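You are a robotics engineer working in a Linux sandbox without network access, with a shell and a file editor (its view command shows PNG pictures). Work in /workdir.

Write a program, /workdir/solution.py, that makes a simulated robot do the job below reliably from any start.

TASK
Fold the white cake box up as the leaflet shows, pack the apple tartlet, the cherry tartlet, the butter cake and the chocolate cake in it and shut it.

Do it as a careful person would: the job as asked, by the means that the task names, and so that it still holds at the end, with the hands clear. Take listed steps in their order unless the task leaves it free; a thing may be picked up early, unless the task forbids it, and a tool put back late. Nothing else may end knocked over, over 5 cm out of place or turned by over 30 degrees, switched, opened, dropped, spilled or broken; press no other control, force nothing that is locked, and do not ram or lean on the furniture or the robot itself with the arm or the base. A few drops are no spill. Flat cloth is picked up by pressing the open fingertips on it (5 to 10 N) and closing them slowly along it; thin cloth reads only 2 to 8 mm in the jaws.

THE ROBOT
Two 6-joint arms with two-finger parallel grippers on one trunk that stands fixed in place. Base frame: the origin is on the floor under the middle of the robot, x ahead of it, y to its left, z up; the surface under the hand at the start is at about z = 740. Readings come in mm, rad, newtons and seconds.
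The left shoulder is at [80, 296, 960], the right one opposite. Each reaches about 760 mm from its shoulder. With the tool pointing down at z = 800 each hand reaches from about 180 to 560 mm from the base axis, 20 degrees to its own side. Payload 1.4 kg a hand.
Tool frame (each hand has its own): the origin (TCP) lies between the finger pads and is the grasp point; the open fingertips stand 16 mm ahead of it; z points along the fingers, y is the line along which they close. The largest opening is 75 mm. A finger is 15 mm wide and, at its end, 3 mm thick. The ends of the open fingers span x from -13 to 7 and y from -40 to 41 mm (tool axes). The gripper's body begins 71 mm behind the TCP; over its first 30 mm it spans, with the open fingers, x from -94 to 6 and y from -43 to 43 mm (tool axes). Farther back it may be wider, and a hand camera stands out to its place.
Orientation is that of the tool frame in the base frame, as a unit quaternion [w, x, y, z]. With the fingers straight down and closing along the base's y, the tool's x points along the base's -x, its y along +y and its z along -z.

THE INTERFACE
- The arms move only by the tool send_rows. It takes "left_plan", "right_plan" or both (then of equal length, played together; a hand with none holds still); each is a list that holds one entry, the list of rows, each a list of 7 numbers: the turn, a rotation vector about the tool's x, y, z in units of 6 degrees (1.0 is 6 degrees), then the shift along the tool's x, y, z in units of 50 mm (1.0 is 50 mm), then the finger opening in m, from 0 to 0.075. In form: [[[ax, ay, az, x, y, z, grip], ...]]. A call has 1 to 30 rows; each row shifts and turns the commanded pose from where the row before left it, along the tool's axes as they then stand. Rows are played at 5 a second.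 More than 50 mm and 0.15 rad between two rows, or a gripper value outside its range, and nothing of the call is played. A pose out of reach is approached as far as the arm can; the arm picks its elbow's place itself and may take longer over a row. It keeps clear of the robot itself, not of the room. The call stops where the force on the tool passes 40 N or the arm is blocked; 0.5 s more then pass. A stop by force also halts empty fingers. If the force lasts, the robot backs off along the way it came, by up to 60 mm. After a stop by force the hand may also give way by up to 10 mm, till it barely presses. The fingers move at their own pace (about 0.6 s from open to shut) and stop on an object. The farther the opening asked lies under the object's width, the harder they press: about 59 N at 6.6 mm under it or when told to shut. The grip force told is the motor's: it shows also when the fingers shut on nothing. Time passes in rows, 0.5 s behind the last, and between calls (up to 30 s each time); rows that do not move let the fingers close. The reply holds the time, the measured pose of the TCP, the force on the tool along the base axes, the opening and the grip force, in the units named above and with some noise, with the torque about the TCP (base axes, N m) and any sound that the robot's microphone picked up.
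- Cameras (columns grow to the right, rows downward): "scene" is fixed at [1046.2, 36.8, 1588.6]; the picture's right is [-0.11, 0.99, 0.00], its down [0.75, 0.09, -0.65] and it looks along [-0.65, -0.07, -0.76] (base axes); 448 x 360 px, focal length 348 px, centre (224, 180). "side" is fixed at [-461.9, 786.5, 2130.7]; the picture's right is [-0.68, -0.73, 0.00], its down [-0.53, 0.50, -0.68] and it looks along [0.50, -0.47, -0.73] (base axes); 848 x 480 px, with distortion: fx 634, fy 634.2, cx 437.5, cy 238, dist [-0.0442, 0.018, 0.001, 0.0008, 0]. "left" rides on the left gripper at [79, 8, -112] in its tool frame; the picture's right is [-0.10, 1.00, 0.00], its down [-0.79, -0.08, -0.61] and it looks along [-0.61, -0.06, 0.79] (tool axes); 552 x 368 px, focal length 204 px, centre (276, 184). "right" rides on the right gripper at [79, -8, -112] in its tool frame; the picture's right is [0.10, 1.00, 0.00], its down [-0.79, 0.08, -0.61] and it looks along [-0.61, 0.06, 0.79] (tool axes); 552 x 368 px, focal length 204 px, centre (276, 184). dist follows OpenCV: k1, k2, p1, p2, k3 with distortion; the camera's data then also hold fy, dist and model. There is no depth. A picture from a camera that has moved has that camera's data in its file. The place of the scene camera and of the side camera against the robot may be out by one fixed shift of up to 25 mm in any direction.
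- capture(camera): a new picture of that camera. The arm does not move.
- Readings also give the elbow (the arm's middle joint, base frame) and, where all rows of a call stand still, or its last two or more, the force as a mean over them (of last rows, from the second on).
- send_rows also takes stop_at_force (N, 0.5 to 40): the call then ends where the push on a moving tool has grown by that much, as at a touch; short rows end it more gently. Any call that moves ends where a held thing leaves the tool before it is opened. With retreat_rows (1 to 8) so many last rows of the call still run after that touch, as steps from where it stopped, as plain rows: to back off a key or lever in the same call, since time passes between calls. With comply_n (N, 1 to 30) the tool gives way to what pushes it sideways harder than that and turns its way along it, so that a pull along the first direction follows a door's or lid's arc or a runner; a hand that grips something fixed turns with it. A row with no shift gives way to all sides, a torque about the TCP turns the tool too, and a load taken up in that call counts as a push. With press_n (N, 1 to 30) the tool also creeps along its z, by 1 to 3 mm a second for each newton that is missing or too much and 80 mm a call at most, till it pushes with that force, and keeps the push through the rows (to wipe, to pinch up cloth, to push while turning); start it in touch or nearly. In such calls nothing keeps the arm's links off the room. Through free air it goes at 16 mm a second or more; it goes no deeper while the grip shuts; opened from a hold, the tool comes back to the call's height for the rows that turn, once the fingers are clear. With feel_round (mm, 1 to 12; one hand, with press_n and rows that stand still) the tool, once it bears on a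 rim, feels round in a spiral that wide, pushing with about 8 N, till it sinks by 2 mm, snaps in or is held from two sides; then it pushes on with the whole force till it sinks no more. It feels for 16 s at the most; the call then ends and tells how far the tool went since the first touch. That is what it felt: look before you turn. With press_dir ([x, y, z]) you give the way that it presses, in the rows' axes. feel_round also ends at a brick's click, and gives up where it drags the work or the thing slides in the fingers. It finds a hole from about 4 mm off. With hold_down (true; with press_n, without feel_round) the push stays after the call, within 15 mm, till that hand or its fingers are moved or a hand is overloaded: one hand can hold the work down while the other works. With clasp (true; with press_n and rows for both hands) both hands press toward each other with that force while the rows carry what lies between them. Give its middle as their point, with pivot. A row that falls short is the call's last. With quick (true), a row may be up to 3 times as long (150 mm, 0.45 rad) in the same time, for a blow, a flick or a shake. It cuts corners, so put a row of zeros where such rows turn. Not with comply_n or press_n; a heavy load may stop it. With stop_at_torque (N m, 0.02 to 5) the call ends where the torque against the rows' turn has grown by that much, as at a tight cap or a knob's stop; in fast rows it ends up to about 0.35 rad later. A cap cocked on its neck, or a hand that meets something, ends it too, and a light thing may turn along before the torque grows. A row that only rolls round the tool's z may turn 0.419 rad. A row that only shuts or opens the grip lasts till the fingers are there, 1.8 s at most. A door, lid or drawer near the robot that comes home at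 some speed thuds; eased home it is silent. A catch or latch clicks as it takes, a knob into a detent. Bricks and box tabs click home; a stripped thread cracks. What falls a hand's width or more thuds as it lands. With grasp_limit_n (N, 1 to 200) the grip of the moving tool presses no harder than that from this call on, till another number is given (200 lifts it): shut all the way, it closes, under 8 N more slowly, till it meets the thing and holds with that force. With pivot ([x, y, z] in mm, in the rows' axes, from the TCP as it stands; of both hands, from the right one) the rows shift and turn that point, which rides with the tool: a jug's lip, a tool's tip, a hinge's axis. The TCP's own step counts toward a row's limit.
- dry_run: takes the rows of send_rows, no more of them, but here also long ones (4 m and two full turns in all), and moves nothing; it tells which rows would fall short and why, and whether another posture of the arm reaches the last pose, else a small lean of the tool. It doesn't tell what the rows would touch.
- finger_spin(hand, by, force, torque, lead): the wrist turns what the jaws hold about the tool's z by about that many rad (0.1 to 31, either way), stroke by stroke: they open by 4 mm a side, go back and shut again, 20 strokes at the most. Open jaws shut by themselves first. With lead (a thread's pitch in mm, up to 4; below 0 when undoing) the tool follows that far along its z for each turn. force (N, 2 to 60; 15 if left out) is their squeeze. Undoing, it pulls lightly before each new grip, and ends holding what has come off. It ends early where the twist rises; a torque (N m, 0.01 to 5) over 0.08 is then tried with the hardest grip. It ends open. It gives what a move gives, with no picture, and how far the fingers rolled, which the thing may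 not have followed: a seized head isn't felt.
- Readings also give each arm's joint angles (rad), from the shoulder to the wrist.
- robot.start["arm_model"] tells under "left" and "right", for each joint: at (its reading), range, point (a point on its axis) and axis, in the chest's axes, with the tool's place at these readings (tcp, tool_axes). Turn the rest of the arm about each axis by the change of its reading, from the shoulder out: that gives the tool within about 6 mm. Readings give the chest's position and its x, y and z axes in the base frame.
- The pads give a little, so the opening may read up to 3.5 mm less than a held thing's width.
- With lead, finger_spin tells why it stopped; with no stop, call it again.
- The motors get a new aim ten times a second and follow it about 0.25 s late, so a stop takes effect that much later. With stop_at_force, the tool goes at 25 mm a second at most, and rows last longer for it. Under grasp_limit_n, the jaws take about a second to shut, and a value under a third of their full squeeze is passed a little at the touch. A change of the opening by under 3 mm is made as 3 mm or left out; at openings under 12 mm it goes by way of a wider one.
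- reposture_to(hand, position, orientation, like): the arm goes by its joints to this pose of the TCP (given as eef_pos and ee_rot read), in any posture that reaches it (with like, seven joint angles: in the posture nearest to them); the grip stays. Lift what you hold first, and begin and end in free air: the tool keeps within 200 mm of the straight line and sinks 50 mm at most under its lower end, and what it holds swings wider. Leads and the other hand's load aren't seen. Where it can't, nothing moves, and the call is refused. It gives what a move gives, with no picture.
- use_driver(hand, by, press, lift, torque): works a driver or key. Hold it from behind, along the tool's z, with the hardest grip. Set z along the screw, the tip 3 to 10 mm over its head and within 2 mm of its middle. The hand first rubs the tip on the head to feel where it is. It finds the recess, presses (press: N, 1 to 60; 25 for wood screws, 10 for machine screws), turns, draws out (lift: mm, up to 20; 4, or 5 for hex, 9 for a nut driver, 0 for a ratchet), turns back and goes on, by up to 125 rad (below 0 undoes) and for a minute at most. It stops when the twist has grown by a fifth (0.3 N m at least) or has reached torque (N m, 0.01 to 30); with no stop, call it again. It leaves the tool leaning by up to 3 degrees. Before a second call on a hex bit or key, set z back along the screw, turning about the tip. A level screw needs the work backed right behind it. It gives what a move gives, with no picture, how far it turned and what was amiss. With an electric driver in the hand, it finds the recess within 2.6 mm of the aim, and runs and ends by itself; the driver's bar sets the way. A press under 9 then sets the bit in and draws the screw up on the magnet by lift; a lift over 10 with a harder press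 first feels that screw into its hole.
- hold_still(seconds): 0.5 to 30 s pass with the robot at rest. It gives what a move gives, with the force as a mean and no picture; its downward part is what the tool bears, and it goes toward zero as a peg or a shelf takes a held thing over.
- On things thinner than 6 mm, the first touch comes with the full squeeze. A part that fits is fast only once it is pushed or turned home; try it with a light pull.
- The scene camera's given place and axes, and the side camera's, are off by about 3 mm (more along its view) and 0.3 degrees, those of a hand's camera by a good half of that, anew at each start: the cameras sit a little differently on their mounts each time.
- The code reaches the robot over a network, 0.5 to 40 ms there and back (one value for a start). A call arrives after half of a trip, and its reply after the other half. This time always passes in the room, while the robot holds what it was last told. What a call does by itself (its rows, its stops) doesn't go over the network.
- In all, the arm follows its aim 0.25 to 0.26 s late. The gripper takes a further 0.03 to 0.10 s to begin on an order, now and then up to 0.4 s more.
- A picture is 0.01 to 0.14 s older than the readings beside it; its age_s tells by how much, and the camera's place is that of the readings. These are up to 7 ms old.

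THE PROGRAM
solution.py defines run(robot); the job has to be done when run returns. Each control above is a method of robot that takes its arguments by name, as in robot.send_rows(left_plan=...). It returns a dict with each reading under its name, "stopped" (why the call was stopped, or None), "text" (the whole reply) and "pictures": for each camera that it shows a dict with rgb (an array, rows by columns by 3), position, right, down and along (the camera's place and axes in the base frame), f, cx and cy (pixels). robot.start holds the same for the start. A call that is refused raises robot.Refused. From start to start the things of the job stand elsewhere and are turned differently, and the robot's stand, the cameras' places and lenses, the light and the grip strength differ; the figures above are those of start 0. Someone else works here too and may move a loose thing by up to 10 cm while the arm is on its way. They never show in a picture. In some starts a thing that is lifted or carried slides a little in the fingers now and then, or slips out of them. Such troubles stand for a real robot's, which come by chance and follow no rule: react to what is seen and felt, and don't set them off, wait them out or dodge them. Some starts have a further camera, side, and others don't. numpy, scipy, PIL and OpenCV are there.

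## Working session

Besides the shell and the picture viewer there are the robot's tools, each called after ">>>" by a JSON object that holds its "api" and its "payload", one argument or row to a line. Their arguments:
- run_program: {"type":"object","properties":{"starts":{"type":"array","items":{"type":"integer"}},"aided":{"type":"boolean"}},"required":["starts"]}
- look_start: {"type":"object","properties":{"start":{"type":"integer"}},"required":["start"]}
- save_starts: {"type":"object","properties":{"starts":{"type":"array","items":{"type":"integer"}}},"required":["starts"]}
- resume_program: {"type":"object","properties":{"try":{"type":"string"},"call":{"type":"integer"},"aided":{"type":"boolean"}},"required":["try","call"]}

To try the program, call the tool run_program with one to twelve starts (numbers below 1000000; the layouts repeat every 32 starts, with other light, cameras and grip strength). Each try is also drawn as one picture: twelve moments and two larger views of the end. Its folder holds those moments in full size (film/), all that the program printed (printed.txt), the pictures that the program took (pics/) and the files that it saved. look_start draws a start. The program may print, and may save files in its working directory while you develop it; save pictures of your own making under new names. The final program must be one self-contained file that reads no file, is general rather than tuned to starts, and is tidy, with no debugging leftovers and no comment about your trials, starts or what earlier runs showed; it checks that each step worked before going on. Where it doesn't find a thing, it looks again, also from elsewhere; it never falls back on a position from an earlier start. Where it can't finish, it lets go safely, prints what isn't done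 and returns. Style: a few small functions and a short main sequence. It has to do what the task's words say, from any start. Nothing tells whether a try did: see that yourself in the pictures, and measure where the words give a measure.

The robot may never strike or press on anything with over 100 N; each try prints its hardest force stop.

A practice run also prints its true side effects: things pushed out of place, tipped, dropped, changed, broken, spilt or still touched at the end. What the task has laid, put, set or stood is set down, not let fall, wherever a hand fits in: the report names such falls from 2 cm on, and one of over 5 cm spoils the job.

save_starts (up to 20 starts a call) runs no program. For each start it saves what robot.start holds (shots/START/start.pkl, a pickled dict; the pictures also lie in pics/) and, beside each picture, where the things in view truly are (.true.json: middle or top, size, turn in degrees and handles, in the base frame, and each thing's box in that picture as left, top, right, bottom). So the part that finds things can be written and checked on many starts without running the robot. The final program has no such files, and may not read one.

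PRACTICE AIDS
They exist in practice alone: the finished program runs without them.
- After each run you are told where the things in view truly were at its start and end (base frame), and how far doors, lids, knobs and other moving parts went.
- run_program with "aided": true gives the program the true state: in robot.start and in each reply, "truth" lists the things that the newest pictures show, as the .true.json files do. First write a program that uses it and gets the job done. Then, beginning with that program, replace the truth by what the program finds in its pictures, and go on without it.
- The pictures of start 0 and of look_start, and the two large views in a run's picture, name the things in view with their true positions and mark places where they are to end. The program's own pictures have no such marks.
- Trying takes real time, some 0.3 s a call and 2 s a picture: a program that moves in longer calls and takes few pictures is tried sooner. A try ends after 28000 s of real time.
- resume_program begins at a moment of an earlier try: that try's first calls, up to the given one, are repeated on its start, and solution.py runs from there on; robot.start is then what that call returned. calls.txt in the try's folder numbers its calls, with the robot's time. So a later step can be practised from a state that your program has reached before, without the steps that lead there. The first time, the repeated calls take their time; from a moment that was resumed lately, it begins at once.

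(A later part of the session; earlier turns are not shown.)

>>> {"api": "run_program", "payload": {
  "starts": [2016,2049,2083,2116,2149,2183,2216,2251,2284,2317,2357,2397],
  "aided": true
}}

```text
start 2016: the program ran to its end; ended at 1610 s after 732 calls; force stops 0; side effects: none; picture: runs/079_start2016/film.png
truly, at the start (base frame, mm): white cake box middle [377.0, 157.0, 741.0], turned -110.0 degrees; apple tartlet middle [441.0, 354.0, 757.0], turned 62.0 degrees; white cake box inside top [379.0, 157.0, 743.0], turned -110.0 degrees; cherry tartlet middle [365.0, 395.0, 757.0], turned 102.0 degrees; butter cake middle [371.0, -107.0, 757.0], turned -88.0 degrees; chocolate cake middle [389.0, -191.0, 757.0], turned -48.0 degrees; white cake box left front ear middle [322.0, 295.0, 741.0], turned to -0.0 degrees (shut 90.0, open 0.0); white cake box inner wall middle [236.0, 210.0, 741.0], turned to 0.0 degrees (shut 90.0, open 0.0); white cake box wall top middle [260.0, 201.0, 741.0], turned to -0.0 degrees (shut 90.0, open 0.0); white cake box front wall middle [286.0, 191.0, 741.0], turned to -0.0 degrees (shut 90.0, open 0.0); white cake box right side middle [339.0, 54.0, 741.0], turned to 0.0 degrees (shut 90.0, open 0.0); white cake box right front ear middle [245.0, 89.0, 741.0], turned to -0.0 degrees (shut 90.0, open 0.0); white cake box left side middle [416.0, 261.0, 741.0], turned to 0.0 degrees (shut 90.0, open 0.0); tartlet board middle [403.0, 375.0, 744.0], turned 62.0 degrees; white cake box right back ear middle [430.0, 20.0, 741.0], turned to 0.0 degrees (shut 90.0, open 0.0); cake board middle [380.0, -149.0, 744.0], turned -168.0 degrees
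truly, at the end (base frame, mm): white cake box middle [444.0, 44.0, 741.0], turned -2.0 degrees; apple tartlet middle [407.0, 78.0, 752.0], turned 24.0 degrees; white cake box inside top [444.0, 46.0, 743.0], turned -2.0 degrees; cherry tartlet middle [476.0, 15.0, 752.0], turned -179.0 degrees; butter cake middle [480.0, 79.0, 752.0], turned 25.0 degrees; chocolate cake middle [410.0, 22.0, 752.0], turned 54.0 degrees; tartlet board middle [403.0, 375.0, 744.0], turned 62.0 degrees; cake board middle [380.0, -149.0, 744.0], turned -168.0 degrees; white cake box left back ear middle [387.0, 117.0, 765.0], turned to 89.4 degrees (shut 90.0, open 0.0); white cake box back wall middle [447.0, 119.0, 765.0], turned to 87.4 degrees (shut 90.0, open 0.0); white cake box left lid wing middle [363.0, 52.0, 769.0], turned to 92.3 degrees (shut 90.0, open 0.0); white cake box left side middle [358.0, 47.0, 765.0], turned to 89.7 degrees (shut 90.0, open 0.0); white cake box right back ear middle [507.0, 113.0, 765.0], turned to 89.4 degrees (shut 90.0, open 0.0); white cake box lid middle [445.0, 51.0, 787.0], turned to 93.7 degrees (shut 90.0, open 0.0); white cake box left front ear middle [384.0, -25.0, 765.0], turned to 89.6 degrees (shut 90.0, open 0.0)
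truly, parts that move: white cake box left front ear turns from 90 (shut) to 0 (open) degrees: -0 at the start, -20.2 to 150.9 on the way, 89.6 at the end; white cake box inner wall turns from 90 (shut) to 0 (open) degrees: 0 at the start, 0 to 109.6 on the way, 91.2 at the end; white cake box wall top turns from 90 (shut) to 0 (open) degrees: -0 at the start, -0.2 to 98.1 on the way, 89.3 at the end; white cake box front wall turns from 90 (shut) to 0 (open) degrees: -0 at the start, -1.8 to 91.1 on the way, 89.4 at the end; white cake box right side turns from 90 (shut) to 0 (open) degrees: 0 at the start, 0 to 144.6 on the way, 89.4 at the end; white cake box right front ear turns from 90 (shut) to 0 (open) degrees: -0 at the start, -23.6 to 156 on the way, 89.6 at the end; white cake box left side turns from 90 (shut) to 0 (open) degrees: 0 at the start, 0 to 143.4 on the way, 89.7 at the end; white cake box right back ear turns from 90 (shut) to 0 (open) degrees: 0 at the start, -23.5 to 151.5 on the way, 89.4 at the end

start 2049: the program ran to its end; ended at 1474 s after 676 calls; force stops 0; side effects: none; picture: runs/079_start2049/film.png
truly, at the start (base frame, mm): white cake box middle [429.0, -17.0, 741.0], turned -68.0 degrees; apple tartlet middle [360.0, 259.0, 757.0], turned 4.0 degrees; white cake box inside top [431.0, -17.0, 743.0], turned -68.0 degrees; cherry tartlet middle [354.0, 345.0, 757.0], turned 44.0 degrees; butter cake middle [531.0, -291.0, 757.0], turned -100.0 degrees; chocolate cake middle [531.0, -377.0, 757.0], turned -60.0 degrees; white cake box left front ear middle [295.0, 48.0, 741.0], turned to -0.0 degrees (shut 90.0, open 0.0); white cake box left side middle [388.0, 85.0, 741.0], turned to 0.0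 degrees (shut 90.0, open 0.0); white cake box front wall middle [338.0, -54.0, 741.0], turned to -0.0 degrees (shut 90.0, open 0.0); white cake box left back ear middle [478.0, 121.0, 741.0], turned to 0.0 degrees (shut 90.0, open 0.0); white cake box wall top middle [313.0, -64.0, 741.0], turned to -0.0 degrees (shut 90.0, open 0.0); white cake box inner wall middle [289.0, -73.0, 741.0], turned to 0.0 degrees (shut 90.0, open 0.0); tartlet board middle [357.0, 302.0, 744.0], turned 4.0 degrees; white cake box back wall middle [520.0, 19.0, 741.0], turned to -0.0 degrees (shut 90.0, open 0.0); white cake box left lid wing middle [571.0, 147.0, 741.0], turned to 0.0 degrees (shut 90.0, open 0.0); white cake box right front ear middle [377.0, -157.0, 741.0], turned to -0.0 degrees (shut 90.0, open 0.0)
truly, at the end (base frame, mm): white cake box middle [452.0, 8.0, 741.0], turned 0.0 degrees; apple tartlet middle [417.0, 41.0, 752.0], turned -89.0 degrees; white cake box inside top [452.0, 10.0, 743.0], turned 0.0 degrees; cherry tartlet middle [412.0, -19.0, 752.0], turned 121.0 degrees; butter cake middle [484.0, 40.0, 752.0], turned -52.0 degrees; chocolate cake middle [483.0, -23.0, 752.0], turned 58.0 degrees; tartlet board middle [357.0, 302.0, 744.0], turned 4.0 degrees; cake board middle [531.0, -334.0, 744.0], turned -180.0 degrees; white cake box left back ear middle [392.0, 79.0, 765.0], turned to 89.4 degrees (shut 90.0, open 0.0); white cake box left front ear middle [394.0, -63.0, 765.0], turned to 89.6 degrees (shut 90.0, open 0.0); white cake box wall top middle [452.0, -63.0, 789.0], turned to 89.2 degrees (shut 90.0, open 0.0); white cake box back wall middle [452.0, 83.0, 765.0], turned to 87.4 degrees (shut 90.0, open 0.0); white cake box front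 wall middle [452.0, -66.0, 765.0], turned to 89.4 degrees (shut 90.0, open 0.0); white cake box inner wall middle [452.0, -60.0, 765.0], turned to 91.3 degrees (shut 90.0, open 0.0); white cake box lid flap middle [452.0, -55.0, 767.0], turned to 84.6 degrees (shut 90.0, open 0.0); white cake box left lid wing middle [371.0, 13.0, 769.0], turned to 91.8 degrees (shut 90.0, open 0.0)
truly, parts that move: white cake box left front ear turns from 90 (shut) to 0 (open) degrees: -0 at the start, -17 to 154.8 on the way, 89.6 at the end; white cake box left side turns from 90 (shut) to 0 (open) degrees: 0 at the start, 0 to 142.2 on the way, 89.4 at the end; white cake box front wall turns from 90 (shut) to 0 (open) degrees: -0 at the start, -1.8 to 90.8 on the way, 89.4 at the end; white cake box left back ear turns from 90 (shut) to 0 (open) degrees: 0 at the start, -16.9 to 151.2 on the way, 89.4 at the end; white cake box wall top turns from 90 (shut) to 0 (open) degrees: -0 at the start, -0 to 97.8 on the way, 89.2 at the end; white cake box inner wall turns from 90 (shut) to 0 (open) degrees: 0 at the start, 0 to 107.1 on the way, 91.3 at the end; white cake box back wall turns from 90 (shut) to 0 (open) degrees: -0 at the start, -1.4 to 90.5 on the way, 87.4 at the end; white cake box left lid wing turns from 90 (shut) to 0 (open) degrees: 0 at the start, 0 to 155.6 on the way, 91.8 at the end

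start 2083: the program ran to its end; ended at 1518 s after 698 calls; force stops 0; side effects: none; picture: runs/079_start2083/film.png
truly, at the start (base frame, mm): white cake box middle [408.0, -87.0, 741.0], turned -67.0 degrees; apple tartlet middle [370.0, 294.0, 757.0], turned 154.0 degrees; white cake box inside top [409.0, -86.0, 743.0], turned -67.0 degrees; cherry tartlet middle [333.0, 216.0, 757.0], turned -166.0 degrees; butter cake middle [507.0, -286.0, 757.0], turned -68.0 degrees; chocolate cake middle [554.0, -359.0, 757.0], turned -28.0 degrees; white cake box right front ear middle [358.0, -227.0, 741.0], turned to -0.0 degrees (shut 90.0, open 0.0); white cake box front wall middle [318.0, -125.0, 741.0], turned to -0.0 degrees (shut 90.0, open 0.0); white cake box wall top middle [293.0, -135.0, 741.0], turned to -0.0 degrees (shut 90.0, open 0.0); white cake box inner wall middle [268.0, -145.0, 741.0], turned to 0.0 degrees (shut 90.0, open 0.0); white cake box right side middle [450.0, -189.0, 741.0], turned to 0.0 degrees (shut 90.0, open 0.0); white cake box left front ear middle [273.0, -24.0, 741.0], turned to -0.0 degrees (shut 90.0, open 0.0); white cake box left side middle [365.0, 15.0, 741.0], turned to 0.0 degrees (shut 90.0, open 0.0); white cake box right back ear middle [540.0, -151.0, 741.0], turned to 0.0 degrees (shut 90.0, open 0.0); white cake box back wall middle [498.0, -49.0, 741.0], turned to -0.0 degrees (shut 90.0, open 0.0); cake board middle [531.0, -323.0, 744.0], turned -148.0 degrees
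truly, at the end (base frame, mm): white cake box middle [461.0, 3.0, 741.0], turned 0.0 degrees; apple tartlet middle [425.0, -21.0, 752.0], turned -166.0 degrees; white cake box inside top [461.0, 5.0, 743.0], turned 0.0 degrees; cherry tartlet middle [494.0, 35.0, 752.0], turned -87.0 degrees; butter cake middle [424.0, 35.0, 752.0], turned 77.0 degrees; chocolate cake middle [496.0, -27.0, 752.0], turned 40.0 degrees; tartlet board middle [352.0, 255.0, 744.0], turned 154.0 degrees; cake board middle [531.0, -323.0, 744.0], turned -148.0 degrees; white cake box left back ear middle [401.0, 74.0, 765.0], turned to 89.4 degrees (shut 90.0, open 0.0); white cake box left front ear middle [404.0, -68.0, 765.0], turned to 89.6 degrees (shut 90.0, open 0.0); white cake box wall top middle [462.0, -68.0, 789.0], turned to 89.3 degrees (shut 90.0, open 0.0); white cake box back wall middle [461.0, 78.0, 765.0], turned to 87.5 degrees (shut 90.0, open 0.0); white cake box front wall middle [462.0, -71.0, 765.0], turned to 89.4 degrees (shut 90.0, open 0.0); white cake box inner wall middle [462.0, -65.0, 765.0], turned to 91.0 degrees (shut 90.0, open 0.0); white cake box lid flap middle [462.0, -60.0, 767.0], turned to 84.8 degrees (shut 90.0, open 0.0); white cake box left lid wing middle [381.0, 7.0, 769.0], turned to 94.4 degrees (shut 90.0, open 0.0)
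truly, parts that move: white cake box right front ear turns from 90 (shut) to 0 (open) degrees: -0 at the start, -16.8 to 153.8 on the way, 89.6 at the end; white cake box front wall turns from 90 (shut) to 0 (open) degrees: -0 at the start, -0.2 to 90.7 on the way, 89.4 at the end; white cake box wall top turns from 90 (shut) to 0 (open) degrees: -0 at the start, -0.2 to 97.6 on the way, 89.3 at the end; white cake box inner wall turns from 90 (shut) to 0 (open) degrees: 0 at the start, 0 to 108.9 on the way, 91 at the end; white cake box right side turns from 90 (shut) to 0 (open) degrees: 0 at the start, 0 to 142.2 on the way, 90 at the end; white cake box left front ear turns from 90 (shut) to 0 (open) degrees: -0 at the start, -28.5 to 150.7 on the way, 89.6 at the end; white cake box left side turns from 90 (shut) to 0 (open) degrees: 0 at the start, 0 to 146.8 on the way, 89.4 at the end; white cake box right back ear turns from 90 (shut) to 0 (open) degrees: 0 at the start, -16.7 to 150.9 on the way, 89.4 at the end

start 2116: the program ran to its end; ended at 952 s after 418 calls; force stops 0; side effects: none; picture: runs/079_start2116/film.png
truly, at the start (base frame, mm): white cake box middle [468.0, 69.0, 741.0], turned 95.0 degrees; apple tartlet middle [266.0, 327.0, 757.0], turned -82.0 degrees; white cake box inside top [467.0, 69.0, 743.0], turned 95.0 degrees; cherry tartlet middle [351.0, 339.0, 757.0], turned -42.0 degrees; butter cake middle [337.0, -260.0, 757.0], turned -126.0 degrees; chocolate cake middle [299.0, -338.0, 757.0], turned -86.0 degrees; white cake box left lid wing middle [285.0, -48.0, 741.0], turned to 0.0 degrees (shut 90.0, open 0.0); white cake box left back ear middle [382.0, -49.0, 741.0], turned to 0.0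 degrees (shut 90.0, open 0.0); white cake box right lid wing middle [267.0, 151.0, 741.0], turned to 0.0 degrees (shut 90.0, open 0.0); white cake box right back ear middle [362.0, 170.0, 741.0], turned to 0.0 degrees (shut 90.0, open 0.0); white cake box lid middle [279.0, 52.0, 741.0], turned to 0.0 degrees (shut 90.0, open 0.0); white cake box back wall middle [371.0, 60.0, 741.0], turned to -0.0 degrees (shut 90.0, open 0.0); cake board middle [318.0, -299.0, 744.0], turned 154.0 degrees; white cake box left side middle [478.0, -40.0, 741.0], turned to 0.0 degrees (shut 90.0, open 0.0); white cake box lid flap middle [191.0, 44.0, 741.0], turned to 0.0 degrees (shut 90.0, open 0.0); white cake box right side middle [458.0, 179.0, 741.0], turned to 0.0 degrees (shut 90.0, open 0.0)
truly, at the end (base frame, mm): white cake box middle [345.0, -32.0, 742.0], turned -2.0 degrees; apple tartlet middle [266.0, 327.0, 757.0], turned -82.0 degrees; white cake box inside top [346.0, -30.0, 743.0], turned -2.0 degrees; cherry tartlet middle [351.0, 339.0, 757.0], turned -42.0 degrees; butter cake middle [331.0, -265.0, 757.0], turned -123.0 degrees; chocolate cake middle [297.0, -344.0, 757.0], turned -83.0 degrees; tartlet board middle [308.0, 333.0, 744.0], turned -82.0 degrees; cake board middle [314.0, -304.0, 744.0], turned 157.0 degrees; white cake box lid flap middle [354.0, 246.0, 742.0], turned to 0.1 degrees (shut 90.0, open 0.0); white cake box left lid wing middle [252.0, 165.0, 742.0], turned to 1.3 degrees (shut 90.0, open 0.0); white cake box inner wall middle [341.0, -183.0, 742.0], turned to 0.1 degrees (shut 90.0, open 0.0); white cake box lid middle [351.0, 158.0, 742.0], turned to -0.0 degrees (shut 90.0, open 0.0); white cake box wall top middle [342.0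, -156.0, 742.0], turned to 0.2 degrees (shut 90.0, open 0.0); white cake box front wall middle [342.0, -130.0, 742.0], turned to -0.0 degrees (shut 90.0, open 0.0); white cake box left front ear middle [286.0, -100.0, 765.0], turned to 91.4 degrees (shut 90.0, open 0.0); white cake box right lid wing middle [451.0, 158.0, 742.0], turned to 1.2 degrees (shut 90.0, open 0.0)
truly, parts that move: white cake box left lid wing turns from 90 (shut) to 0 (open) degrees: 0 at the start, 0 to 4.1 on the way, 1.3 at the end; white cake box left back ear turns from 90 (shut) to 0 (open) degrees: 0 at the start, -70.9 to 1.1 on the way, -38.8 at the end; white cake box right lid wing turns from 90 (shut) to 0 (open) degrees: 0 at the start, 0 to 1.3 on the way, 1.2 at the end; white cake box right back ear turns from 90 (shut) to 0 (open) degrees: 0 at the start, -18.7 to 154.4 on the way, 90.9 at the end; white cake box lid turns from 90 (shut) to 0 (open) degrees: 0 at the start, 0 to 6.7 on the way, -0 at the end; white cake box back wall turns from 90 (shut) to 0 (open) degrees: -0 at the start, -8.8 to 13.1 on the way, 0 at the end; white cake box left side turns from 90 (shut) to 0 (open) degrees: 0 at the start, 0 to 158.4 on the way, 90.9 at the end; white cake box lid flap turns from 90 (shut) to 0 (open) degrees: 0 at the start, 0 to 0.1 on the way, 0.1 at the end
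Not done: tuck left back ear
Not done: tip forward front
Not done: close front tabs
Not done: pry right wing
Not done: pry left wing
Not done: bend right wing
Not done: bend left wing
Not done: fold flap flap
Not done: pack cakes
Not done: shut lid

start 2149: the program ran to its end; ended at 1412 s after 672 calls; force stops 0; side effects: none; picture: runs/079_start2149/film.png
truly, at the start (base frame, mm): white cake box middle [402.0, 20.0, 741.0], turned -111.0 degrees; apple tartlet middle [459.0, 272.0, 757.0], turned -11.0 degrees; white cake box inside top [403.0, 20.0, 743.0], turned -111.0 degrees; cherry tartlet middle [475.0, 356.0, 757.0], turned 29.0 degrees; butter cake middle [408.0, -265.0, 757.0], turned 178.0 degrees; chocolate cake middle [323.0, -277.0, 757.0], turned -142.0 degrees; white cake box left front ear middle [348.0, 159.0, 741.0], turned to -0.0 degrees (shut 90.0, open 0.0); white cake box right front ear middle [269.0, -47.0, 741.0], turned to -0.0 degrees (shut 90.0, open 0.0); white cake box left side middle [441.0, 123.0, 741.0], turned to 0.0 degrees (shut 90.0, open 0.0); white cake box right side middle [362.0, -83.0, 741.0], turned to 0.0 degrees (shut 90.0, open 0.0); white cake box wall top middle [285.0, 65.0, 741.0], turned to -0.0 degrees (shut 90.0, open 0.0); white cake box front wall middle [311.0, 55.0, 741.0], turned to -0.0 degrees (shut 90.0, open 0.0); white cake box inner wall middle [261.0, 74.0, 741.0], turned to 0.0 degrees (shut 90.0, open 0.0); tartlet board middle [467.0, 314.0, 744.0], turned -11.0 degrees; white cake box left back ear middle [532.0, 88.0, 741.0], turned to 0.0 degrees (shut 90.0, open 0.0); white cake box right back ear middle [453.0, -117.0, 741.0], turned to 0.0 degrees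 (shut 90.0, open 0.0)
truly, at the end (base frame, mm): white cake box middle [470.0, -5.0, 741.0], turned -1.0 degrees; white cake box inside top [470.0, -3.0, 743.0], turned -1.0 degrees; cherry tartlet middle [436.0, -36.0, 752.0], turned 102.0 degrees; chocolate cake middle [502.0, -38.0, 752.0], turned -105.0 degrees; cake board middle [365.0, -271.0, 744.0], turned 98.0 degrees; tartlet board middle [467.0, 314.0, 744.0], turned -11.0 degrees; white cake box left back ear middle [412.0, 67.0, 765.0], turned to 89.4 degrees (shut 90.0, open 0.0); white cake box left front ear middle [411.0, -75.0, 765.0], turned to 89.6 degrees (shut 90.0, open 0.0); white cake box back wall middle [472.0, 70.0, 765.0], turned to 87.4 degrees (shut 90.0, open 0.0); white cake box wall top middle [469.0, -76.0, 789.0], turned to 90.2 degrees (shut 90.0, open 0.0); white cake box front wall middle [469.0, -79.0, 765.0], turned to 89.4 degrees (shut 90.0, open 0.0); white cake box inner wall middle [469.0, -73.0, 765.0], turned to 90.4 degrees (shut 90.0, open 0.0); white cake box lid flap middle [469.0, -68.0, 767.0], turned to 84.5 degrees (shut 90.0, open 0.0); white cake box left lid wing middle [389.0, 1.0, 769.0], turned to 90.9 degrees (shut 90.0, open 0.0); white cake box left side middle [384.0, -3.0, 765.0], turned to 89.4 degrees (shut 90.0, open 0.0); white cake box right back ear middle [532.0, 65.0, 765.0], turned to 89.4 degrees (shut 90.0, open 0.0)
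truly, parts that move: white cake box left front ear turns from 90 (shut) to 0 (open) degrees: -0 at the start, -13.9 to 155.3 on the way, 89.6 at the end; white cake box right front ear turns from 90 (shut) to 0 (open) degrees: -0 at the start, -35.1 to 155.6 on the way, 89.6 at the end; white cake box left side turns from 90 (shut) to 0 (open) degrees: 0 at the start, 0 to 141.2 on the way, 89.4 at the end; white cake box right side turns from 90 (shut) to 0 (open) degrees: 0 at the start, 0 to 148.4 on the way, 90.3 at the end; white cake box wall top turns from 90 (shut) to 0 (open) degrees: -0 at the start, -0.1 to 98 on the way, 90.2 at the end; white cake box front wall turns from 90 (shut) to 0 (open) degrees: -0 at the start, -1.3 to 90.7 on the way, 89.4 at the end; white cake box inner wall turns from 90 (shut) to 0 (open) degrees: 0 at the start, 0 to 110.6 on the way, 90.4 at the end; white cake box left back ear turns from 90 (shut) to 0 (open) degrees: 0 at the start, -13.9 to 156.7 on the way, 89.4 at the end

start 2183: the program ran to its end; ended at 1454 s after 676 calls; force stops 0; side effects: none; picture: runs/079_start2183/film.png
truly, at the start (base frame, mm): white cake box middle [457.0, -94.0, 741.0], turned -99.0 degrees; apple tartlet middle [342.0, 184.0, 757.0], turned -53.0 degrees; white cake box inside top [458.0, -94.0, 743.0], turned -99.0 degrees; cherry tartlet middle [410.0, 236.0, 757.0], turned -13.0 degrees; butter cake middle [451.0, -289.0, 757.0], turned -174.0 degrees; chocolate cake middle [368.0, -312.0, 757.0], turned -134.0 degrees; white cake box right front ear middle [340.0, -186.0, 741.0], turned to -0.0 degrees (shut 90.0, open 0.0); white cake box right side middle [439.0, -202.0, 741.0], turned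 to 0.0 degrees (shut 90.0, open 0.0); white cake box front wall middle [360.0, -78.0, 741.0], turned to -0.0 degrees (shut 90.0, open 0.0); white cake box wall top middle [334.0, -73.0, 741.0], turned to -0.0 degrees (shut 90.0, open 0.0); white cake box inner wall middle [307.0, -69.0, 741.0], turned to 0.0 degrees (shut 90.0, open 0.0); cake board middle [410.0, -300.0, 744.0], turned 106.0 degrees; white cake box left front ear middle [376.0, 31.0, 741.0], turned to -0.0 degrees (shut 90.0, open 0.0); white cake box right back ear middle [534.0, -218.0, 741.0], turned to 0.0 degrees (shut 90.0, open 0.0); white cake box back wall middle [553.0, -110.0, 741.0], turned to -0.0 degrees (shut 90.0, open 0.0); tartlet board middle [376.0, 210.0, 744.0], turned -53.0 degrees
truly, at the end (base frame, mm): white cake box middle [452.0, -32.0, 741.0], turned -1.0 degrees; apple tartlet middle [413.0, -1.0, 752.0], turned 29.0 degrees; white cake box inside top [452.0, -30.0, 743.0], turned -1.0 degrees; cherry tartlet middle [484.0, -61.0, 752.0], turned 21.0 degrees; butter cake middle [415.0, -59.0, 752.0], turned -59.0 degrees; chocolate cake middle [487.0, -2.0, 752.0], turned -25.0 degrees; cake board middle [410.0, -300.0, 744.0], turned 106.0 degrees; tartlet board middle [376.0, 210.0, 744.0], turned -53.0 degrees; white cake box left front ear middle [394.0, -102.0, 765.0], turned to 89.6 degrees (shut 90.0, open 0.0); white cake box wall top middle [451.0, -103.0, 788.0], turned to 90.8 degrees (shut 90.0, open 0.0); white cake box front wall middle [451.0, -106.0, 765.0], turned to 89.4 degrees (shut 90.0, open 0.0); white cake box inner wall middle [451.0, -100.0, 765.0], turned to 89.7 degrees (shut 90.0, open 0.0); white cake box lid flap middle [451.0, -95.0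, 767.0], turned to 84.5 degrees (shut 90.0, open 0.0); white cake box left side middle [366.0, -31.0, 765.0], turned to 90.9 degrees (shut 90.0, open 0.0); white cake box left back ear middle [394.0, 40.0, 765.0], turned to 89.5 degrees (shut 90.0, open 0.0); white cake box left lid wing middle [371.0, -26.0, 769.0], turned to 91.3 degrees (shut 90.0, open 0.0)
truly, parts that move: white cake box right front ear turns from 90 (shut) to 0 (open) degrees: -0 at the start, -15.6 to 155.5 on the way, 89.6 at the end; white cake box right side turns from 90 (shut) to 0 (open) degrees: 0 at the start, 0 to 142 on the way, 89.9 at the end; white cake box front wall turns from 90 (shut) to 0 (open) degrees: -0 at the start, -2 to 90.8 on the way, 89.4 at the end; white cake box wall top turns from 90 (shut) to 0 (open) degrees: -0 at the start, -0.2 to 97.9 on the way, 90.8 at the end; white cake box inner wall turns from 90 (shut) to 0 (open) degrees: 0 at the start, 0 to 108.5 on the way, 89.7 at the end; white cake box left front ear turns from 90 (shut) to 0 (open) degrees: -0 at the start, -68.1 to 151.4 on the way, 89.6 at the end; white cake box right back ear turns from 90 (shut) to 0 (open) degrees: 0 at the start, -15.6 to 150.9 on the way, 89.4 at the end; white cake box back wall turns from 90 (shut) to 0 (open) degrees: -0 at the start, -1.3 to 90.5 on the way, 87.4 at the end

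start 2216: the program ran to its end; ended at 1423 s after 663 calls; force stops 0; side effects: none; picture: runs/079_start2216/film.png
truly, at the start (base frame, mm): white cake box middle [335.0, -4.0, 741.0], turned -86.0 degrees; apple tartlet middle [340.0, 368.0, 757.0], turned 116.0 degrees; white cake box inside top [337.0, -4.0, 743.0], turned -86.0 degrees; cherry tartlet middle [262.0, 331.0, 757.0], turned 156.0 degrees; butter cake middle [554.0, -258.0, 757.0], turned 179.0 degrees; chocolate cake middle [469.0, -272.0, 757.0], turned -141.0 degrees; white cake box left side middle [327.0, 106.0, 741.0], turned to 0.0 degrees (shut 90.0, open 0.0); white cake box left front ear middle [228.0, 98.0, 741.0], turned to -0.0 degrees (shut 90.0, open 0.0); white cake box left back ear middle [424.0, 113.0, 741.0], turned to 0.0 degrees (shut 90.0, open 0.0); white cake box front wall middle [238.0, -11.0, 741.0], turned to -0.0 degrees (shut 90.0, open 0.0); white cake box right front ear middle [244.0, -121.0, 741.0], turned to -0.0 degrees (shut 90.0, open 0.0); white cake box wall top middle [211.0, -13.0, 741.0], turned to -0.0 degrees (shut 90.0, open 0.0); white cake box back wall middle [433.0, 3.0, 741.0], turned to -0.0 degrees (shut 90.0, open 0.0); white cake box inner wall middle [185.0, -15.0, 741.0], turned to 0.0 degrees (shut 90.0, open 0.0); white cake box right side middle [343.0, -114.0, 741.0], turned to 0.0 degrees (shut 90.0, open 0.0); white cake box left lid wing middle [521.0, 110.0, 741.0], turned to 0.0 degrees (shut 90.0, open 0.0)
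truly, at the end (base frame, mm): white cake box middle [456.0, 5.0, 741.0], turned -2.0 degrees; apple tartlet middle [419.0, 39.0, 752.0], turned 59.0 degrees; cherry tartlet middle [487.0, -21.0, 752.0], turned -159.0 degrees; butter cake middle [488.0, 38.0, 752.0], turned -78.0 degrees; chocolate cake middle [417.0, -25.0, 752.0], turned -30.0 degrees; tartlet board middle [301.0, 349.0, 744.0], turned 116.0 degrees; cake board middle [511.0, -265.0, 744.0], turned 99.0 degrees; white cake box left back ear middle [398.0, 78.0, 765.0], turned to 89.4 degrees (shut 90.0, open 0.0); white cake box left front ear middle [397.0, -64.0, 765.0], turned to 89.6 degrees (shut 90.0, open 0.0); white cake box wall top middle [454.0, -66.0, 789.0], turned to 89.2 degrees (shut 90.0, open 0.0); white cake box back wall middle [458.0, 80.0, 765.0], turned to 87.4 degrees (shut 90.0, open 0.0); white cake box front wall middle [454.0, -69.0, 765.0], turned to 89.4 degrees (shut 90.0, open 0.0); white cake box inner wall middle [454.0, -62.0, 765.0], turned to 91.3 degrees (shut 90.0, open 0.0); white cake box lid flap middle [454.0, -58.0, 767.0], turned to 84.5 degrees (shut 90.0, open 0.0); white cake box left lid wing middle [374.0, 12.0, 769.0], turned to 90.1 degrees (shut 90.0, open 0.0); white cake box left side middle [369.0, 8.0, 765.0], turned to 89.4 degrees (shut 90.0, open 0.0)
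truly, parts that move: white cake box left side turns from 90 (shut) to 0 (open) degrees: 0 at the start, 0 to 142.9 on the way, 89.4 at the end; white cake box left front ear turns from 90 (shut) to 0 (open) degrees: -0 at the start, -18.7 to 155.3 on the way, 89.6 at the end; white cake box left back ear turns from 90 (shut) to 0 (open) degrees: 0 at the start, -18.7 to 155.9 on the way, 89.4 at the end; white cake box front wall turns from 90 (shut) to 0 (open) degrees: -0 at the start, -0 to 92.4 on the way, 89.4 at the end; white cake box right front ear turns from 90 (shut) to 0 (open) degrees: -0 at the start, -13.4 to 150.9 on the way, 89.6 at the end; white cake box wall top turns from 90 (shut) to 0 (open) degrees: -0 at the start, -0.2 to 98 on the way, 89.2 at the end; white cake box back wall turns from 90 (shut) to 0 (open) degrees: -0 at the start, -7 to 90.6 on the way, 87.4 at the end; white cake box inner wall turns from 90 (shut) to 0 (open) degrees: 0 at the start, 0 to 108.5 on the way, 91.3 at the end

start 2251: the program ran to its end; ended at 1679 s after 781 calls; force stops 6, the hardest at 62 N; side effects: none; picture: runs/079_start2251/film.png
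truly, at the start (base frame, mm): white cake box middle [449.0, 70.0, 741.0], turned -97.0 degrees; apple tartlet middle [460.0, 279.0, 757.0], turned -61.0 degrees; white cake box inside top [451.0, 69.0, 743.0], turned -97.0 degrees; cherry tartlet middle [536.0, 320.0, 757.0], turned -21.0 degrees; butter cake middle [456.0, -280.0, 757.0], turned 106.0 degrees; chocolate cake middle [418.0, -203.0, 757.0], turned 146.0 degrees; white cake box right front ear middle [337.0, -28.0, 741.0], turned to -0.0 degrees (shut 90.0, open 0.0); white cake box inner wall middle [299.0, 87.0, 741.0], turned to 0.0 degrees (shut 90.0, open 0.0); white cake box right side middle [436.0, -40.0, 741.0], turned to 0.0 degrees (shut 90.0, open 0.0); white cake box wall top middle [325.0, 84.0, 741.0], turned to -0.0 degrees (shut 90.0, open 0.0); white cake box front wall middle [352.0, 81.0, 741.0], turned to -0.0 degrees (shut 90.0, open 0.0); cake board middle [437.0, -242.0, 744.0], turned 26.0 degrees; tartlet board middle [498.0, 300.0, 744.0], turned -61.0 degrees; white cake box right back ear middle [533.0, -51.0, 741.0], turned to 0.0 degrees (shut 90.0, open 0.0); white cake box left front ear middle [362.0, 190.0, 741.0], turned to -0.0 degrees (shut 90.0, open 0.0); white cake box back wall middle [546.0, 58.0, 741.0], turned to -0.0 degrees (shut 90.0, open 0.0)
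truly, at the end (base frame, mm): white cake box middle [474.0, 8.0, 741.0], turned 0.0 degrees; apple tartlet middle [437.0, 37.0, 752.0], turned -107.0 degrees; cherry tartlet middle [508.0, -21.0, 752.0], turned 59.0 degrees; butter cake middle [441.0, -23.0, 752.0], turned -111.0 degrees; chocolate cake middle [509.0, 36.0, 752.0], turned -137.0 degrees; cake board middle [437.0, -242.0, 744.0], turned 26.0 degrees; tartlet board middle [498.0, 300.0, 744.0], turned -61.0 degrees; white cake box left back ear middle [414.0, 78.0, 765.0], turned to 89.4 degrees (shut 90.0, open 0.0); white cake box left front ear middle [417.0, -63.0, 765.0], turned to 89.6 degrees (shut 90.0, open 0.0); white cake box wall top middle [474.0, -64.0, 789.0], turned to 88.2 degrees (shut 90.0, open 0.0); white cake box back wall middle [474.0, 83.0, 765.0], turned to 87.4 degrees (shut 90.0, open 0.0); white cake box front wall middle [474.0, -67.0, 765.0], turned to 89.4 degrees (shut 90.0, open 0.0); white cake box inner wall middle [474.0, -60.0, 766.0], turned to 90.9 degrees (shut 90.0, open 0.0); white cake box lid flap middle [474.0, -55.0, 767.0], turned to 85.9 degrees (shut 90.0, open 0.0); white cake box left lid wing middle [391.0, 12.0, 769.0], turned to 87.7 degrees (shut 90.0, open 0.0); white cake box left side middle [387.0, 7.0, 765.0], turned to 89.4 degrees (shut 90.0, open 0.0)
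truly, parts that move: white cake box right front ear turns from 90 (shut) to 0 (open) degrees: -0 at the start, -12.9 to 150.2 on the way, 89.6 at the end; white cake box inner wall turns from 90 (shut) to 0 (open) degrees: 0 at the start, 0 to 109 on the way, 90.9 at the end; white cake box right side turns from 90 (shut) to 0 (open) degrees: 0 at the start, 0 to 140.7 on the way, 89.5 at the end; white cake box wall top turns from 90 (shut) to 0 (open) degrees: -0 at the start, -0.1 to 98 on the way, 88.2 at the end; white cake box front wall turns from 90 (shut) to 0 (open) degrees: -0 at the start, -0.8 to 91.6 on the way, 89.4 at the end; white cake box right back ear turns from 90 (shut) to 0 (open) degrees: 0 at the start, -12.9 to 155.9 on the way, 89.4 at the end; white cake box left front ear turns from 90 (shut) to 0 (open) degrees: -0 at the start, -8.7 to 154.8 on the way, 89.6 at the end; white cake box back wall turns from 90 (shut) to 0 (open) degrees: -0 at the start, -2 to 90.6 on the way, 87.4 at the end

start 2284: the program ran to its end; ended at 1452 s after 739 calls; force stops 0; side effects: none; picture: runs/079_start2284/film.png
truly, at the start (base frame, mm): white cake box middle [447.0, -102.0, 741.0], turned -57.0 degrees; apple tartlet middle [442.0, 166.0, 757.0], turned 64.0 degrees; white cake box inside top [449.0, -101.0, 743.0], turned -57.0 degrees; cherry tartlet middle [365.0, 204.0, 757.0], turned 104.0 degrees; butter cake middle [332.0, -412.0, 757.0], turned -16.0 degrees; chocolate cake middle [418.0, -421.0, 757.0], turned 24.0 degrees; white cake box left front ear middle [304.0, -64.0, 741.0], turned to -0.0 degrees (shut 90.0, open 0.0); white cake box left side middle [387.0, -9.0, 741.0], turned to 0.0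 degrees (shut 90.0, open 0.0); white cake box inner wall middle [321.0, -184.0, 741.0], turned to 0.0 degrees (shut 90.0, open 0.0); white cake box right front ear middle [423.0, -248.0, 741.0], turned to -0.0 degrees (shut 90.0, open 0.0); white cake box wall top middle [343.0, -169.0, 741.0], turned to -0.0 degrees (shut 90.0, open 0.0); cake board middle [375.0, -416.0, 744.0], turned -96.0 degrees; white cake box front wall middle [365.0, -155.0, 741.0], turned to -0.0 degrees (shut 90.0, open 0.0); white cake box left back ear middle [469.0, 44.0, 741.0], turned to 0.0 degrees (shut 90.0, open 0.0); tartlet board middle [403.0, 185.0, 744.0], turned 64.0 degrees; white cake box right side middle [507.0, -194.0, 741.0], turned to 0.0 degrees (shut 90.0, open 0.0)
truly, at the end (base frame, mm): white cake box middle [398.0, 4.0, 741.0], turned -170.0 degrees; apple tartlet middle [437.0, -21.0, 752.0], turned 40.0 degrees; white cake box inside top [398.0, 3.0, 743.0], turned -170.0 degrees; cherry tartlet middle [356.0, 26.0, 752.0], turned 79.0 degrees; butter cake middle [369.0, -34.0, 752.0], turned 137.0 degrees; chocolate cake middle [427.0, 36.0, 752.0], turned 145.0 degrees; cake board middle [375.0, -416.0, 744.0], turned -96.0 degrees; tartlet board middle [404.0, 185.0, 744.0], turned 64.0 degrees; white cake box wall top middle [386.0, 74.0, 789.0], turned to 90.0 degrees (shut 90.0, open 0.0); white cake box right front ear middle [330.0, 65.0, 765.0], turned to 89.6 degrees (shut 90.0, open 0.0); white cake box front wall middle [386.0, 78.0, 765.0], turned to 89.4 degrees (shut 90.0, open 0.0); white cake box right back ear middle [351.0, -75.0, 765.0], turned to 89.5 degrees (shut 90.0, open 0.0); white cake box inner wall middle [387.0, 71.0, 765.0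], turned to 89.5 degrees (shut 90.0, open 0.0); white cake box lid flap middle [388.0, 67.0, 767.0], turned to 86.0 degrees (shut 90.0, open 0.0); white cake box left front ear middle [443.0, 84.0, 765.0], turned to 89.6 degrees (shut 90.0, open 0.0); white cake box back wall middle [411.0, -70.0, 765.0], turned to 87.8 degrees (shut 90.0, open 0.0)
truly, parts that move: white cake box left front ear turns from 90 (shut) to 0 (open) degrees: -0 at the start, -23 to 149.8 on the way, 89.6 at the end; white cake box left side turns from 90 (shut) to 0 (open) degrees: 0 at the start, 0 to 144.4 on the way, 89.4 at the end; white cake box inner wall turns from 90 (shut) to 0 (open) degrees: 0 at the start, 0 to 108.7 on the way, 89.5 at the end; white cake box right front ear turns from 90 (shut) to 0 (open) degrees: -0 at the start, -28.4 to 153 on the way, 89.6 at the end; white cake box wall top turns from 90 (shut) to 0 (open) degrees: -0 at the start, -0.2 to 97.9 on the way, 90 at the end; white cake box front wall turns from 90 (shut) to 0 (open) degrees: -0 at the start, -1.6 to 90.6 on the way, 89.4 at the end; white cake box left back ear turns from 90 (shut) to 0 (open) degrees: 0 at the start, -22.9 to 155.5 on the way, 89.4 at the end; white cake box right side turns from 90 (shut) to 0 (open) degrees: 0 at the start, 0 to 146.9 on the way, 90.1 at the end

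start 2317: the program ran to its end; ended at 1677 s after 772 calls; force stops 0; side effects: none; picture: runs/079_start2317/film.png
truly, at the start (base frame, mm): white cake box middle [464.0, 5.0, 741.0], turned -60.0 degrees; apple tartlet middle [501.0, 350.0, 757.0], turned 68.0 degrees; white cake box inside top [465.0, 6.0, 743.0], turned -60.0 degrees; cherry tartlet middle [421.0, 383.0, 757.0], turned 108.0 degrees; butter cake middle [532.0, -303.0, 757.0], turned 75.0 degrees; chocolate cake middle [540.0, -217.0, 757.0], turned 115.0 degrees; white cake box inner wall middle [333.0, -70.0, 741.0], turned to 0.0 degrees (shut 90.0, open 0.0); white cake box wall top middle [356.0, -57.0, 741.0], turned to -0.0 degrees (shut 90.0, open 0.0); white cake box front wall middle [379.0, -44.0, 741.0], turned to -0.0 degrees (shut 90.0, open 0.0); white cake box right front ear middle [432.0, -140.0, 741.0], turned to -0.0 degrees (shut 90.0, open 0.0); white cake box left front ear middle [322.0, 51.0, 741.0], turned to -0.0 degrees (shut 90.0, open 0.0); white cake box left side middle [409.0, 101.0, 741.0], turned to 0.0 degrees (shut 90.0, open 0.0); white cake box right side middle [519.0, -90.0, 741.0], turned to 0.0 degrees (shut 90.0, open 0.0); white cake box left back ear middle [493.0, 149.0, 741.0], turned to 0.0 degrees (shut 90.0, open 0.0); cake board middle [536.0, -260.0, 744.0], turned -5.0 degrees; tartlet board middle [461.0, 367.0, 744.0], turned 68.0 degrees
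truly, at the end (base frame, mm): white cake box middle [461.0, 4.0, 741.0], turned 0.0 degrees; apple tartlet middle [422.0, 32.0, 752.0], turned 19.0 degrees; white cake box inside top [461.0, 6.0, 743.0], turned 0.0 degrees; cherry tartlet middle [423.0, -20.0, 752.0], turned -179.0 degrees; butter cake middle [493.0, 32.0, 752.0], turned 80.0 degrees; chocolate cake middle [493.0, -29.0, 752.0], turned -148.0 degrees; tartlet board middle [461.0, 367.0, 744.0], turned 68.0 degrees; cake board middle [536.0, -260.0, 744.0], turned -5.0 degrees; white cake box left back ear middle [401.0, 75.0, 765.0], turned to 89.6 degrees (shut 90.0, open 0.0); white cake box left front ear middle [403.0, -67.0, 765.0], turned to 89.6 degrees (shut 90.0, open 0.0); white cake box wall top middle [461.0, -67.0, 789.0], turned to 89.1 degrees (shut 90.0, open 0.0); white cake box back wall middle [461.0, 79.0, 765.0], turned to 87.4 degrees (shut 90.0, open 0.0); white cake box front wall middle [461.0, -70.0, 765.0], turned to 89.4 degrees (shut 90.0, open 0.0); white cake box inner wall middle [461.0, -63.0, 765.0], turned to 90.7 degrees (shut 90.0, open 0.0); white cake box lid flap middle [461.0, -59.0, 767.0], turned to 85.4 degrees (shut 90.0, open 0.0); white cake box left lid wing middle [378.0, 9.0, 769.0], turned to 88.2 degrees (shut 90.0, open 0.0)
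truly, parts that move: white cake box inner wall turns from 90 (shut) to 0 (open) degrees: 0 at the start, 0 to 110.5 on the way, 90.7 at the end; white cake box wall top turns from 90 (shut) to 0 (open) degrees: -0 at the start, -0 to 98.2 on the way, 89.1 at the end; white cake box front wall turns from 90 (shut) to 0 (open) degrees: -0 at the start, -4.3 to 90.6 on the way, 89.4 at the end; white cake box right front ear turns from 90 (shut) to 0 (open) degrees: -0 at the start, -52 to 155.8 on the way, 89.6 at the end; white cake box left front ear turns from 90 (shut) to 0 (open) degrees: -0 at the start, -19.2 to 150.5 on the way, 89.6 at the end; white cake box left side turns from 90 (shut) to 0 (open) degrees: 0 at the start, 0 to 143 on the way, 89.4 at the end; white cake box right side turns from 90 (shut) to 0 (open) degrees: 0 at the start, 0 to 154 on the way, 89.8 at the end; white cake box left back ear turns from 90 (shut) to 0 (open) degrees: 0 at the start, -19.2 to 156 on the way, 89.6 at the end

start 2357: the program ran to its end; ended at 1411 s after 663 calls; force stops 0; side effects: none; picture: runs/079_start2357/film.png
truly, at the start (base frame, mm): white cake box middle [520.0, 147.0, 741.0], turned 79.0 degrees; apple tartlet middle [630.0, 418.0, 757.0], turned 76.0 degrees; white cake box inside top [518.0, 147.0, 743.0], turned 79.0 degrees; cherry tartlet middle [547.0, 439.0, 757.0], turned 116.0 degrees; butter cake middle [438.0, -338.0, 757.0], turned 60.0 degrees; chocolate cake middle [468.0, -258.0, 757.0], turned 100.0 degrees; white cake box lid middle [333.0, 184.0, 741.0], turned to 0.0 degrees (shut 90.0, open 0.0); white cake box back wall middle [424.0, 166.0, 741.0], turned to -0.0 degrees (shut 90.0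, open 0.0); white cake box right lid wing middle [350.0, 282.0, 741.0], turned to 0.0 degrees (shut 90.0, open 0.0); white cake box right back ear middle [446.0, 274.0, 741.0], turned to 0.0 degrees (shut 90.0, open 0.0); white cake box lid flap middle [247.0, 201.0, 741.0], turned to -0.0 degrees (shut 90.0, open 0.0); white cake box left lid wing middle [311.0, 87.0, 741.0], turned to 0.0 degrees (shut 90.0, open 0.0); white cake box left back ear middle [403.0, 58.0, 741.0], turned to 0.0 degrees (shut 90.0, open 0.0); cake board middle [453.0, -298.0, 744.0], turned -20.0 degrees; white cake box right side middle [541.0, 255.0, 741.0], turned to 0.0 degrees (shut 90.0, open 0.0); white cake box left side middle [498.0, 39.0, 741.0], turned to 0.0 degrees (shut 90.0, open 0.0)
truly, at the end (base frame, mm): white cake box middle [455.0, 8.0, 741.0], turned 1.0 degrees; apple tartlet middle [491.0, -22.0, 752.0], turned 150.0 degrees; white cake box inside top [455.0, 9.0, 743.0], turned 1.0 degrees; cherry tartlet middle [417.0, 39.0, 752.0], turned 150.0 degrees; butter cake middle [420.0, -21.0, 752.0], turned 137.0 degrees; chocolate cake middle [489.0, 36.0, 752.0], turned -157.0 degrees; cake board middle [453.0, -298.0, 744.0], turned -20.0 degrees; tartlet board middle [589.0, 429.0, 744.0], turned 76.0 degrees; white cake box left back ear middle [393.0, 78.0, 765.0], turned to 89.4 degrees (shut 90.0, open 0.0); white cake box left front ear middle [398.0, -64.0, 765.0], turned to 89.6 degrees (shut 90.0, open 0.0); white cake box wall top middle [456.0, -63.0, 789.0], turned to 90.2 degrees (shut 90.0, open 0.0); white cake box back wall middle [454.0, 83.0, 765.0], turned to 87.4 degrees (shut 90.0, open 0.0); white cake box front wall middle [456.0,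 -67.0, 765.0], turned to 89.4 degrees (shut 90.0, open 0.0); white cake box inner wall middle [456.0, -60.0, 765.0], turned to 90.3 degrees (shut 90.0, open 0.0); white cake box lid flap middle [456.0, -56.0, 767.0], turned to 84.5 degrees (shut 90.0, open 0.0); white cake box left lid wing middle [373.0, 11.0, 769.0], turned to 92.5 degrees (shut 90.0, open 0.0)
truly, parts that move: white cake box lid turns from 90 (shut) to 0 (open) degrees: 0 at the start, -0.2 to 93.7 on the way, 93.7 at the end; white cake box back wall turns from 90 (shut) to 0 (open) degrees: -0 at the start, -1.2 to 90.6 on the way, 87.4 at the end; white cake box right lid wing turns from 90 (shut) to 0 (open) degrees: 0 at the start, 0 to 157.2 on the way, 92.6 at the end; white cake box right back ear turns from 90 (shut) to 0 (open) degrees: 0 at the start, -14.7 to 149.9 on the way, 89.4 at the end; white cake box lid flap turns from 90 (shut) to 0 (open) degrees: -0 at the start, -4.1 to 114.3 on the way, 84.5 at the end; white cake box left lid wing turns from 90 (shut) to 0 (open) degrees: 0 at the start, 0 to 157 on the way, 92.5 at the end; white cake box left back ear turns from 90 (shut) to 0 (open) degrees: 0 at the start, -19.7 to 156.3 on the way, 89.4 at the end; white cake box right side turns from 90 (shut) to 0 (open) degrees: 0 at the start, 0 to 141.6 on the way, 90.5 at the end

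start 2397: the program ran to its end; ended at 1441 s after 683 calls; force stops 0; side effects: none; picture: runs/079_start2397/film.png
truly, at the start (base frame, mm): white cake box middle [465.0, -44.0, 741.0], turned -114.0 degrees; apple tartlet middle [402.0, 185.0, 757.0], turned 83.0 degrees; white cake box inside top [467.0, -44.0, 743.0], turned -114.0 degrees; cherry tartlet middle [317.0, 195.0, 757.0], turned 123.0 degrees; butter cake middle [330.0, -405.0, 757.0], turned 11.0 degrees; chocolate cake middle [410.0, -374.0, 757.0], turned 51.0 degrees; white cake box right side middle [420.0, -144.0, 741.0], turned to 0.0 degrees (shut 90.0, open 0.0); white cake box right front ear middle [329.0, -103.0, 741.0], turned to -0.0 degrees (shut 90.0, open 0.0); white cake box inner wall middle [327.0, 18.0, 741.0], turned to 0.0 degrees (shut 90.0, open 0.0); tartlet board middle [360.0, 190.0, 744.0], turned 83.0 degrees; white cake box left front ear middle [419.0, 98.0, 741.0], turned to -0.0 degrees (shut 90.0, open 0.0); white cake box wall top middle [351.0, 7.0, 741.0], turned to -0.0 degrees (shut 90.0, open 0.0); white cake box front wall middle [376.0, -4.0, 741.0], turned to -0.0 degrees (shut 90.0, open 0.0); white cake box right back ear middle [509.0, -184.0, 741.0], turned to 0.0 degrees (shut 90.0, open 0.0); cake board middle [370.0, -390.0, 744.0], turned -69.0 degrees; white cake box left side middle [510.0, 57.0, 741.0], turned to 0.0 degrees (shut 90.0, open 0.0)
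truly, at the end (base frame, mm): white cake box middle [446.0, 14.0, 741.0], turned -179.0 degrees; apple tartlet middle [480.0, -10.0, 752.0], turned 24.0 degrees; white cake box inside top [446.0, 13.0, 743.0], turned -179.0 degrees; cherry tartlet middle [410.0, 45.0, 752.0], turned 61.0 degrees; butter cake middle [480.0, 42.0, 752.0], turned -21.0 degrees; chocolate cake middle [410.0, -18.0, 752.0], turned 2.0 degrees; cake board middle [370.0, -390.0, 744.0], turned -69.0 degrees; tartlet board middle [360.0, 190.0, 744.0], turned 83.0 degrees; white cake box right front ear middle [388.0, 84.0, 764.0], turned to 89.6 degrees (shut 90.0, open 0.0); white cake box wall top middle [445.0, 85.0, 789.0], turned to 89.8 degrees (shut 90.0, open 0.0); white cake box front wall middle [445.0, 89.0, 765.0], turned to 89.4 degrees (shut 90.0, open 0.0); white cake box back wall middle [448.0, -61.0, 765.0], turned to 87.4 degrees (shut 90.0, open 0.0); white cake box inner wall middle [445.0, 82.0, 765.0], turned to 90.7 degrees (shut 90.0, open 0.0); white cake box lid flap middle [445.0, 78.0, 767.0], turned to 84.6 degrees (shut 90.0, open 0.0); white cake box left front ear middle [502.0, 87.0, 765.0], turned to 89.6 degrees (shut 90.0, open 0.0); white cake box right side middle [360.0, 13.0, 765.0], turned to 91.2 degrees (shut 90.0, open 0.0)
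truly, parts that move: white cake box right side turns from 90 (shut) to 0 (open) degrees: 0 at the start, 0 to 142.8 on the way, 91.2 at the end; white cake box right front ear turns from 90 (shut) to 0 (open) degrees: -0 at the start, -18.5 to 155.1 on the way, 89.6 at the end; white cake box inner wall turns from 90 (shut) to 0 (open) degrees: 0 at the start, 0 to 110.3 on the way, 90.7 at the end; white cake box left front ear turns from 90 (shut) to 0 (open) degrees: -0 at the start, -27.9 to 154.8 on the way, 89.6 at the end; white cake box wall top turns from 90 (shut) to 0 (open) degrees: -0 at the start, -0.2 to 98.5 on the way, 89.8 at the end; white cake box front wall turns from 90 (shut) to 0 (open) degrees: -0 at the start, -0.1 to 92.2 on the way, 89.4 at the end; white cake box right back ear turns from 90 (shut) to 0 (open) degrees: 0 at the start, -18.5 to 156.3 on the way, 89.5 at the end; white cake box left side turns from 90 (shut) to 0 (open) degrees: 0 at the start, 0 to 146.7 on the way, 89.4 at the end
```

```bash
cd /workdir; tools/R 079
```

```text
2016 steps 21 moves 6 stops 1 short 0 [116 tuck right front ear: only 61.9] [139 tuck right front ear: the hold gave way] [205 tuck left front ear: only 62.0] [243 tuck left back ear: only 61.9] | 
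2049 steps 20 moves 5 stops 0 short 0 [119 tuck right front ear: only 61.9] [156 tuck right back ear: only 61.9] [317 pry right wing: only 4.9] | 
2083 steps 19 moves 7 stops 0 short 0 [167 tuck left front ear: missed the left front ear] [215 tuck left back ear: only 61.9] | 
2116 steps 15 moves 3 stops 0 short 0 [117 tuck right front ear: only 61.9] [227 tuck left back ear: missed the left back ear] [259 tuck left back ear: missed the left back ear] [287 tuck left back ear: missed the left back ear] [315 tuck left back ear: missed the left back ear] [346 tuck left back ear: missed the left back ear] [374 tuck left back ear: missed the left back ear] [402 tuck left back ear: missed the left back ear] | Not done: tuck left back ear .. Not done: shut lid
2149 steps 18 moves 8 stops 0 short 0 [115 tuck right front ear: only 61.3] | 
2183 steps 18 moves 8 stops 0 short 1 [024 pry right side: only 4.7] | 
2216 steps 18 moves 9 stops 0 short 0 [196 tuck left back ear: only 61.9] | 
2251 steps 22 moves 7 stops 6 short 0 [072 bend right side: only 43.6] [334 pry right wing: the box is not as expected] [370 pry right wing: the box is not as expected] [392 pry right wing: the box is not as expected] [413 pry right wing: only 5.3] | 
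2284 steps 19 moves 4 stops 0 short 0 [116 tuck right front ear: only 62.0] [155 tuck right back ear: only 61.9] | 
2317 steps 21 moves 7 stops 0 short 1 [125 tuck right front ear: only 61.9] [166 tuck right back ear: only 61.9] [199 tuck right back ear: missed the right back ear] [234 tuck right back ear: an arm was stopped] | 
2357 steps 18 moves 6 stops 0 short 0 [284 pry right wing: only -1.6] | 
2397 steps 19 moves 6 stops 0 short 0 [158 tuck left front ear: only 61.9] [200 tuck left back ear: only 61.9] | 
```

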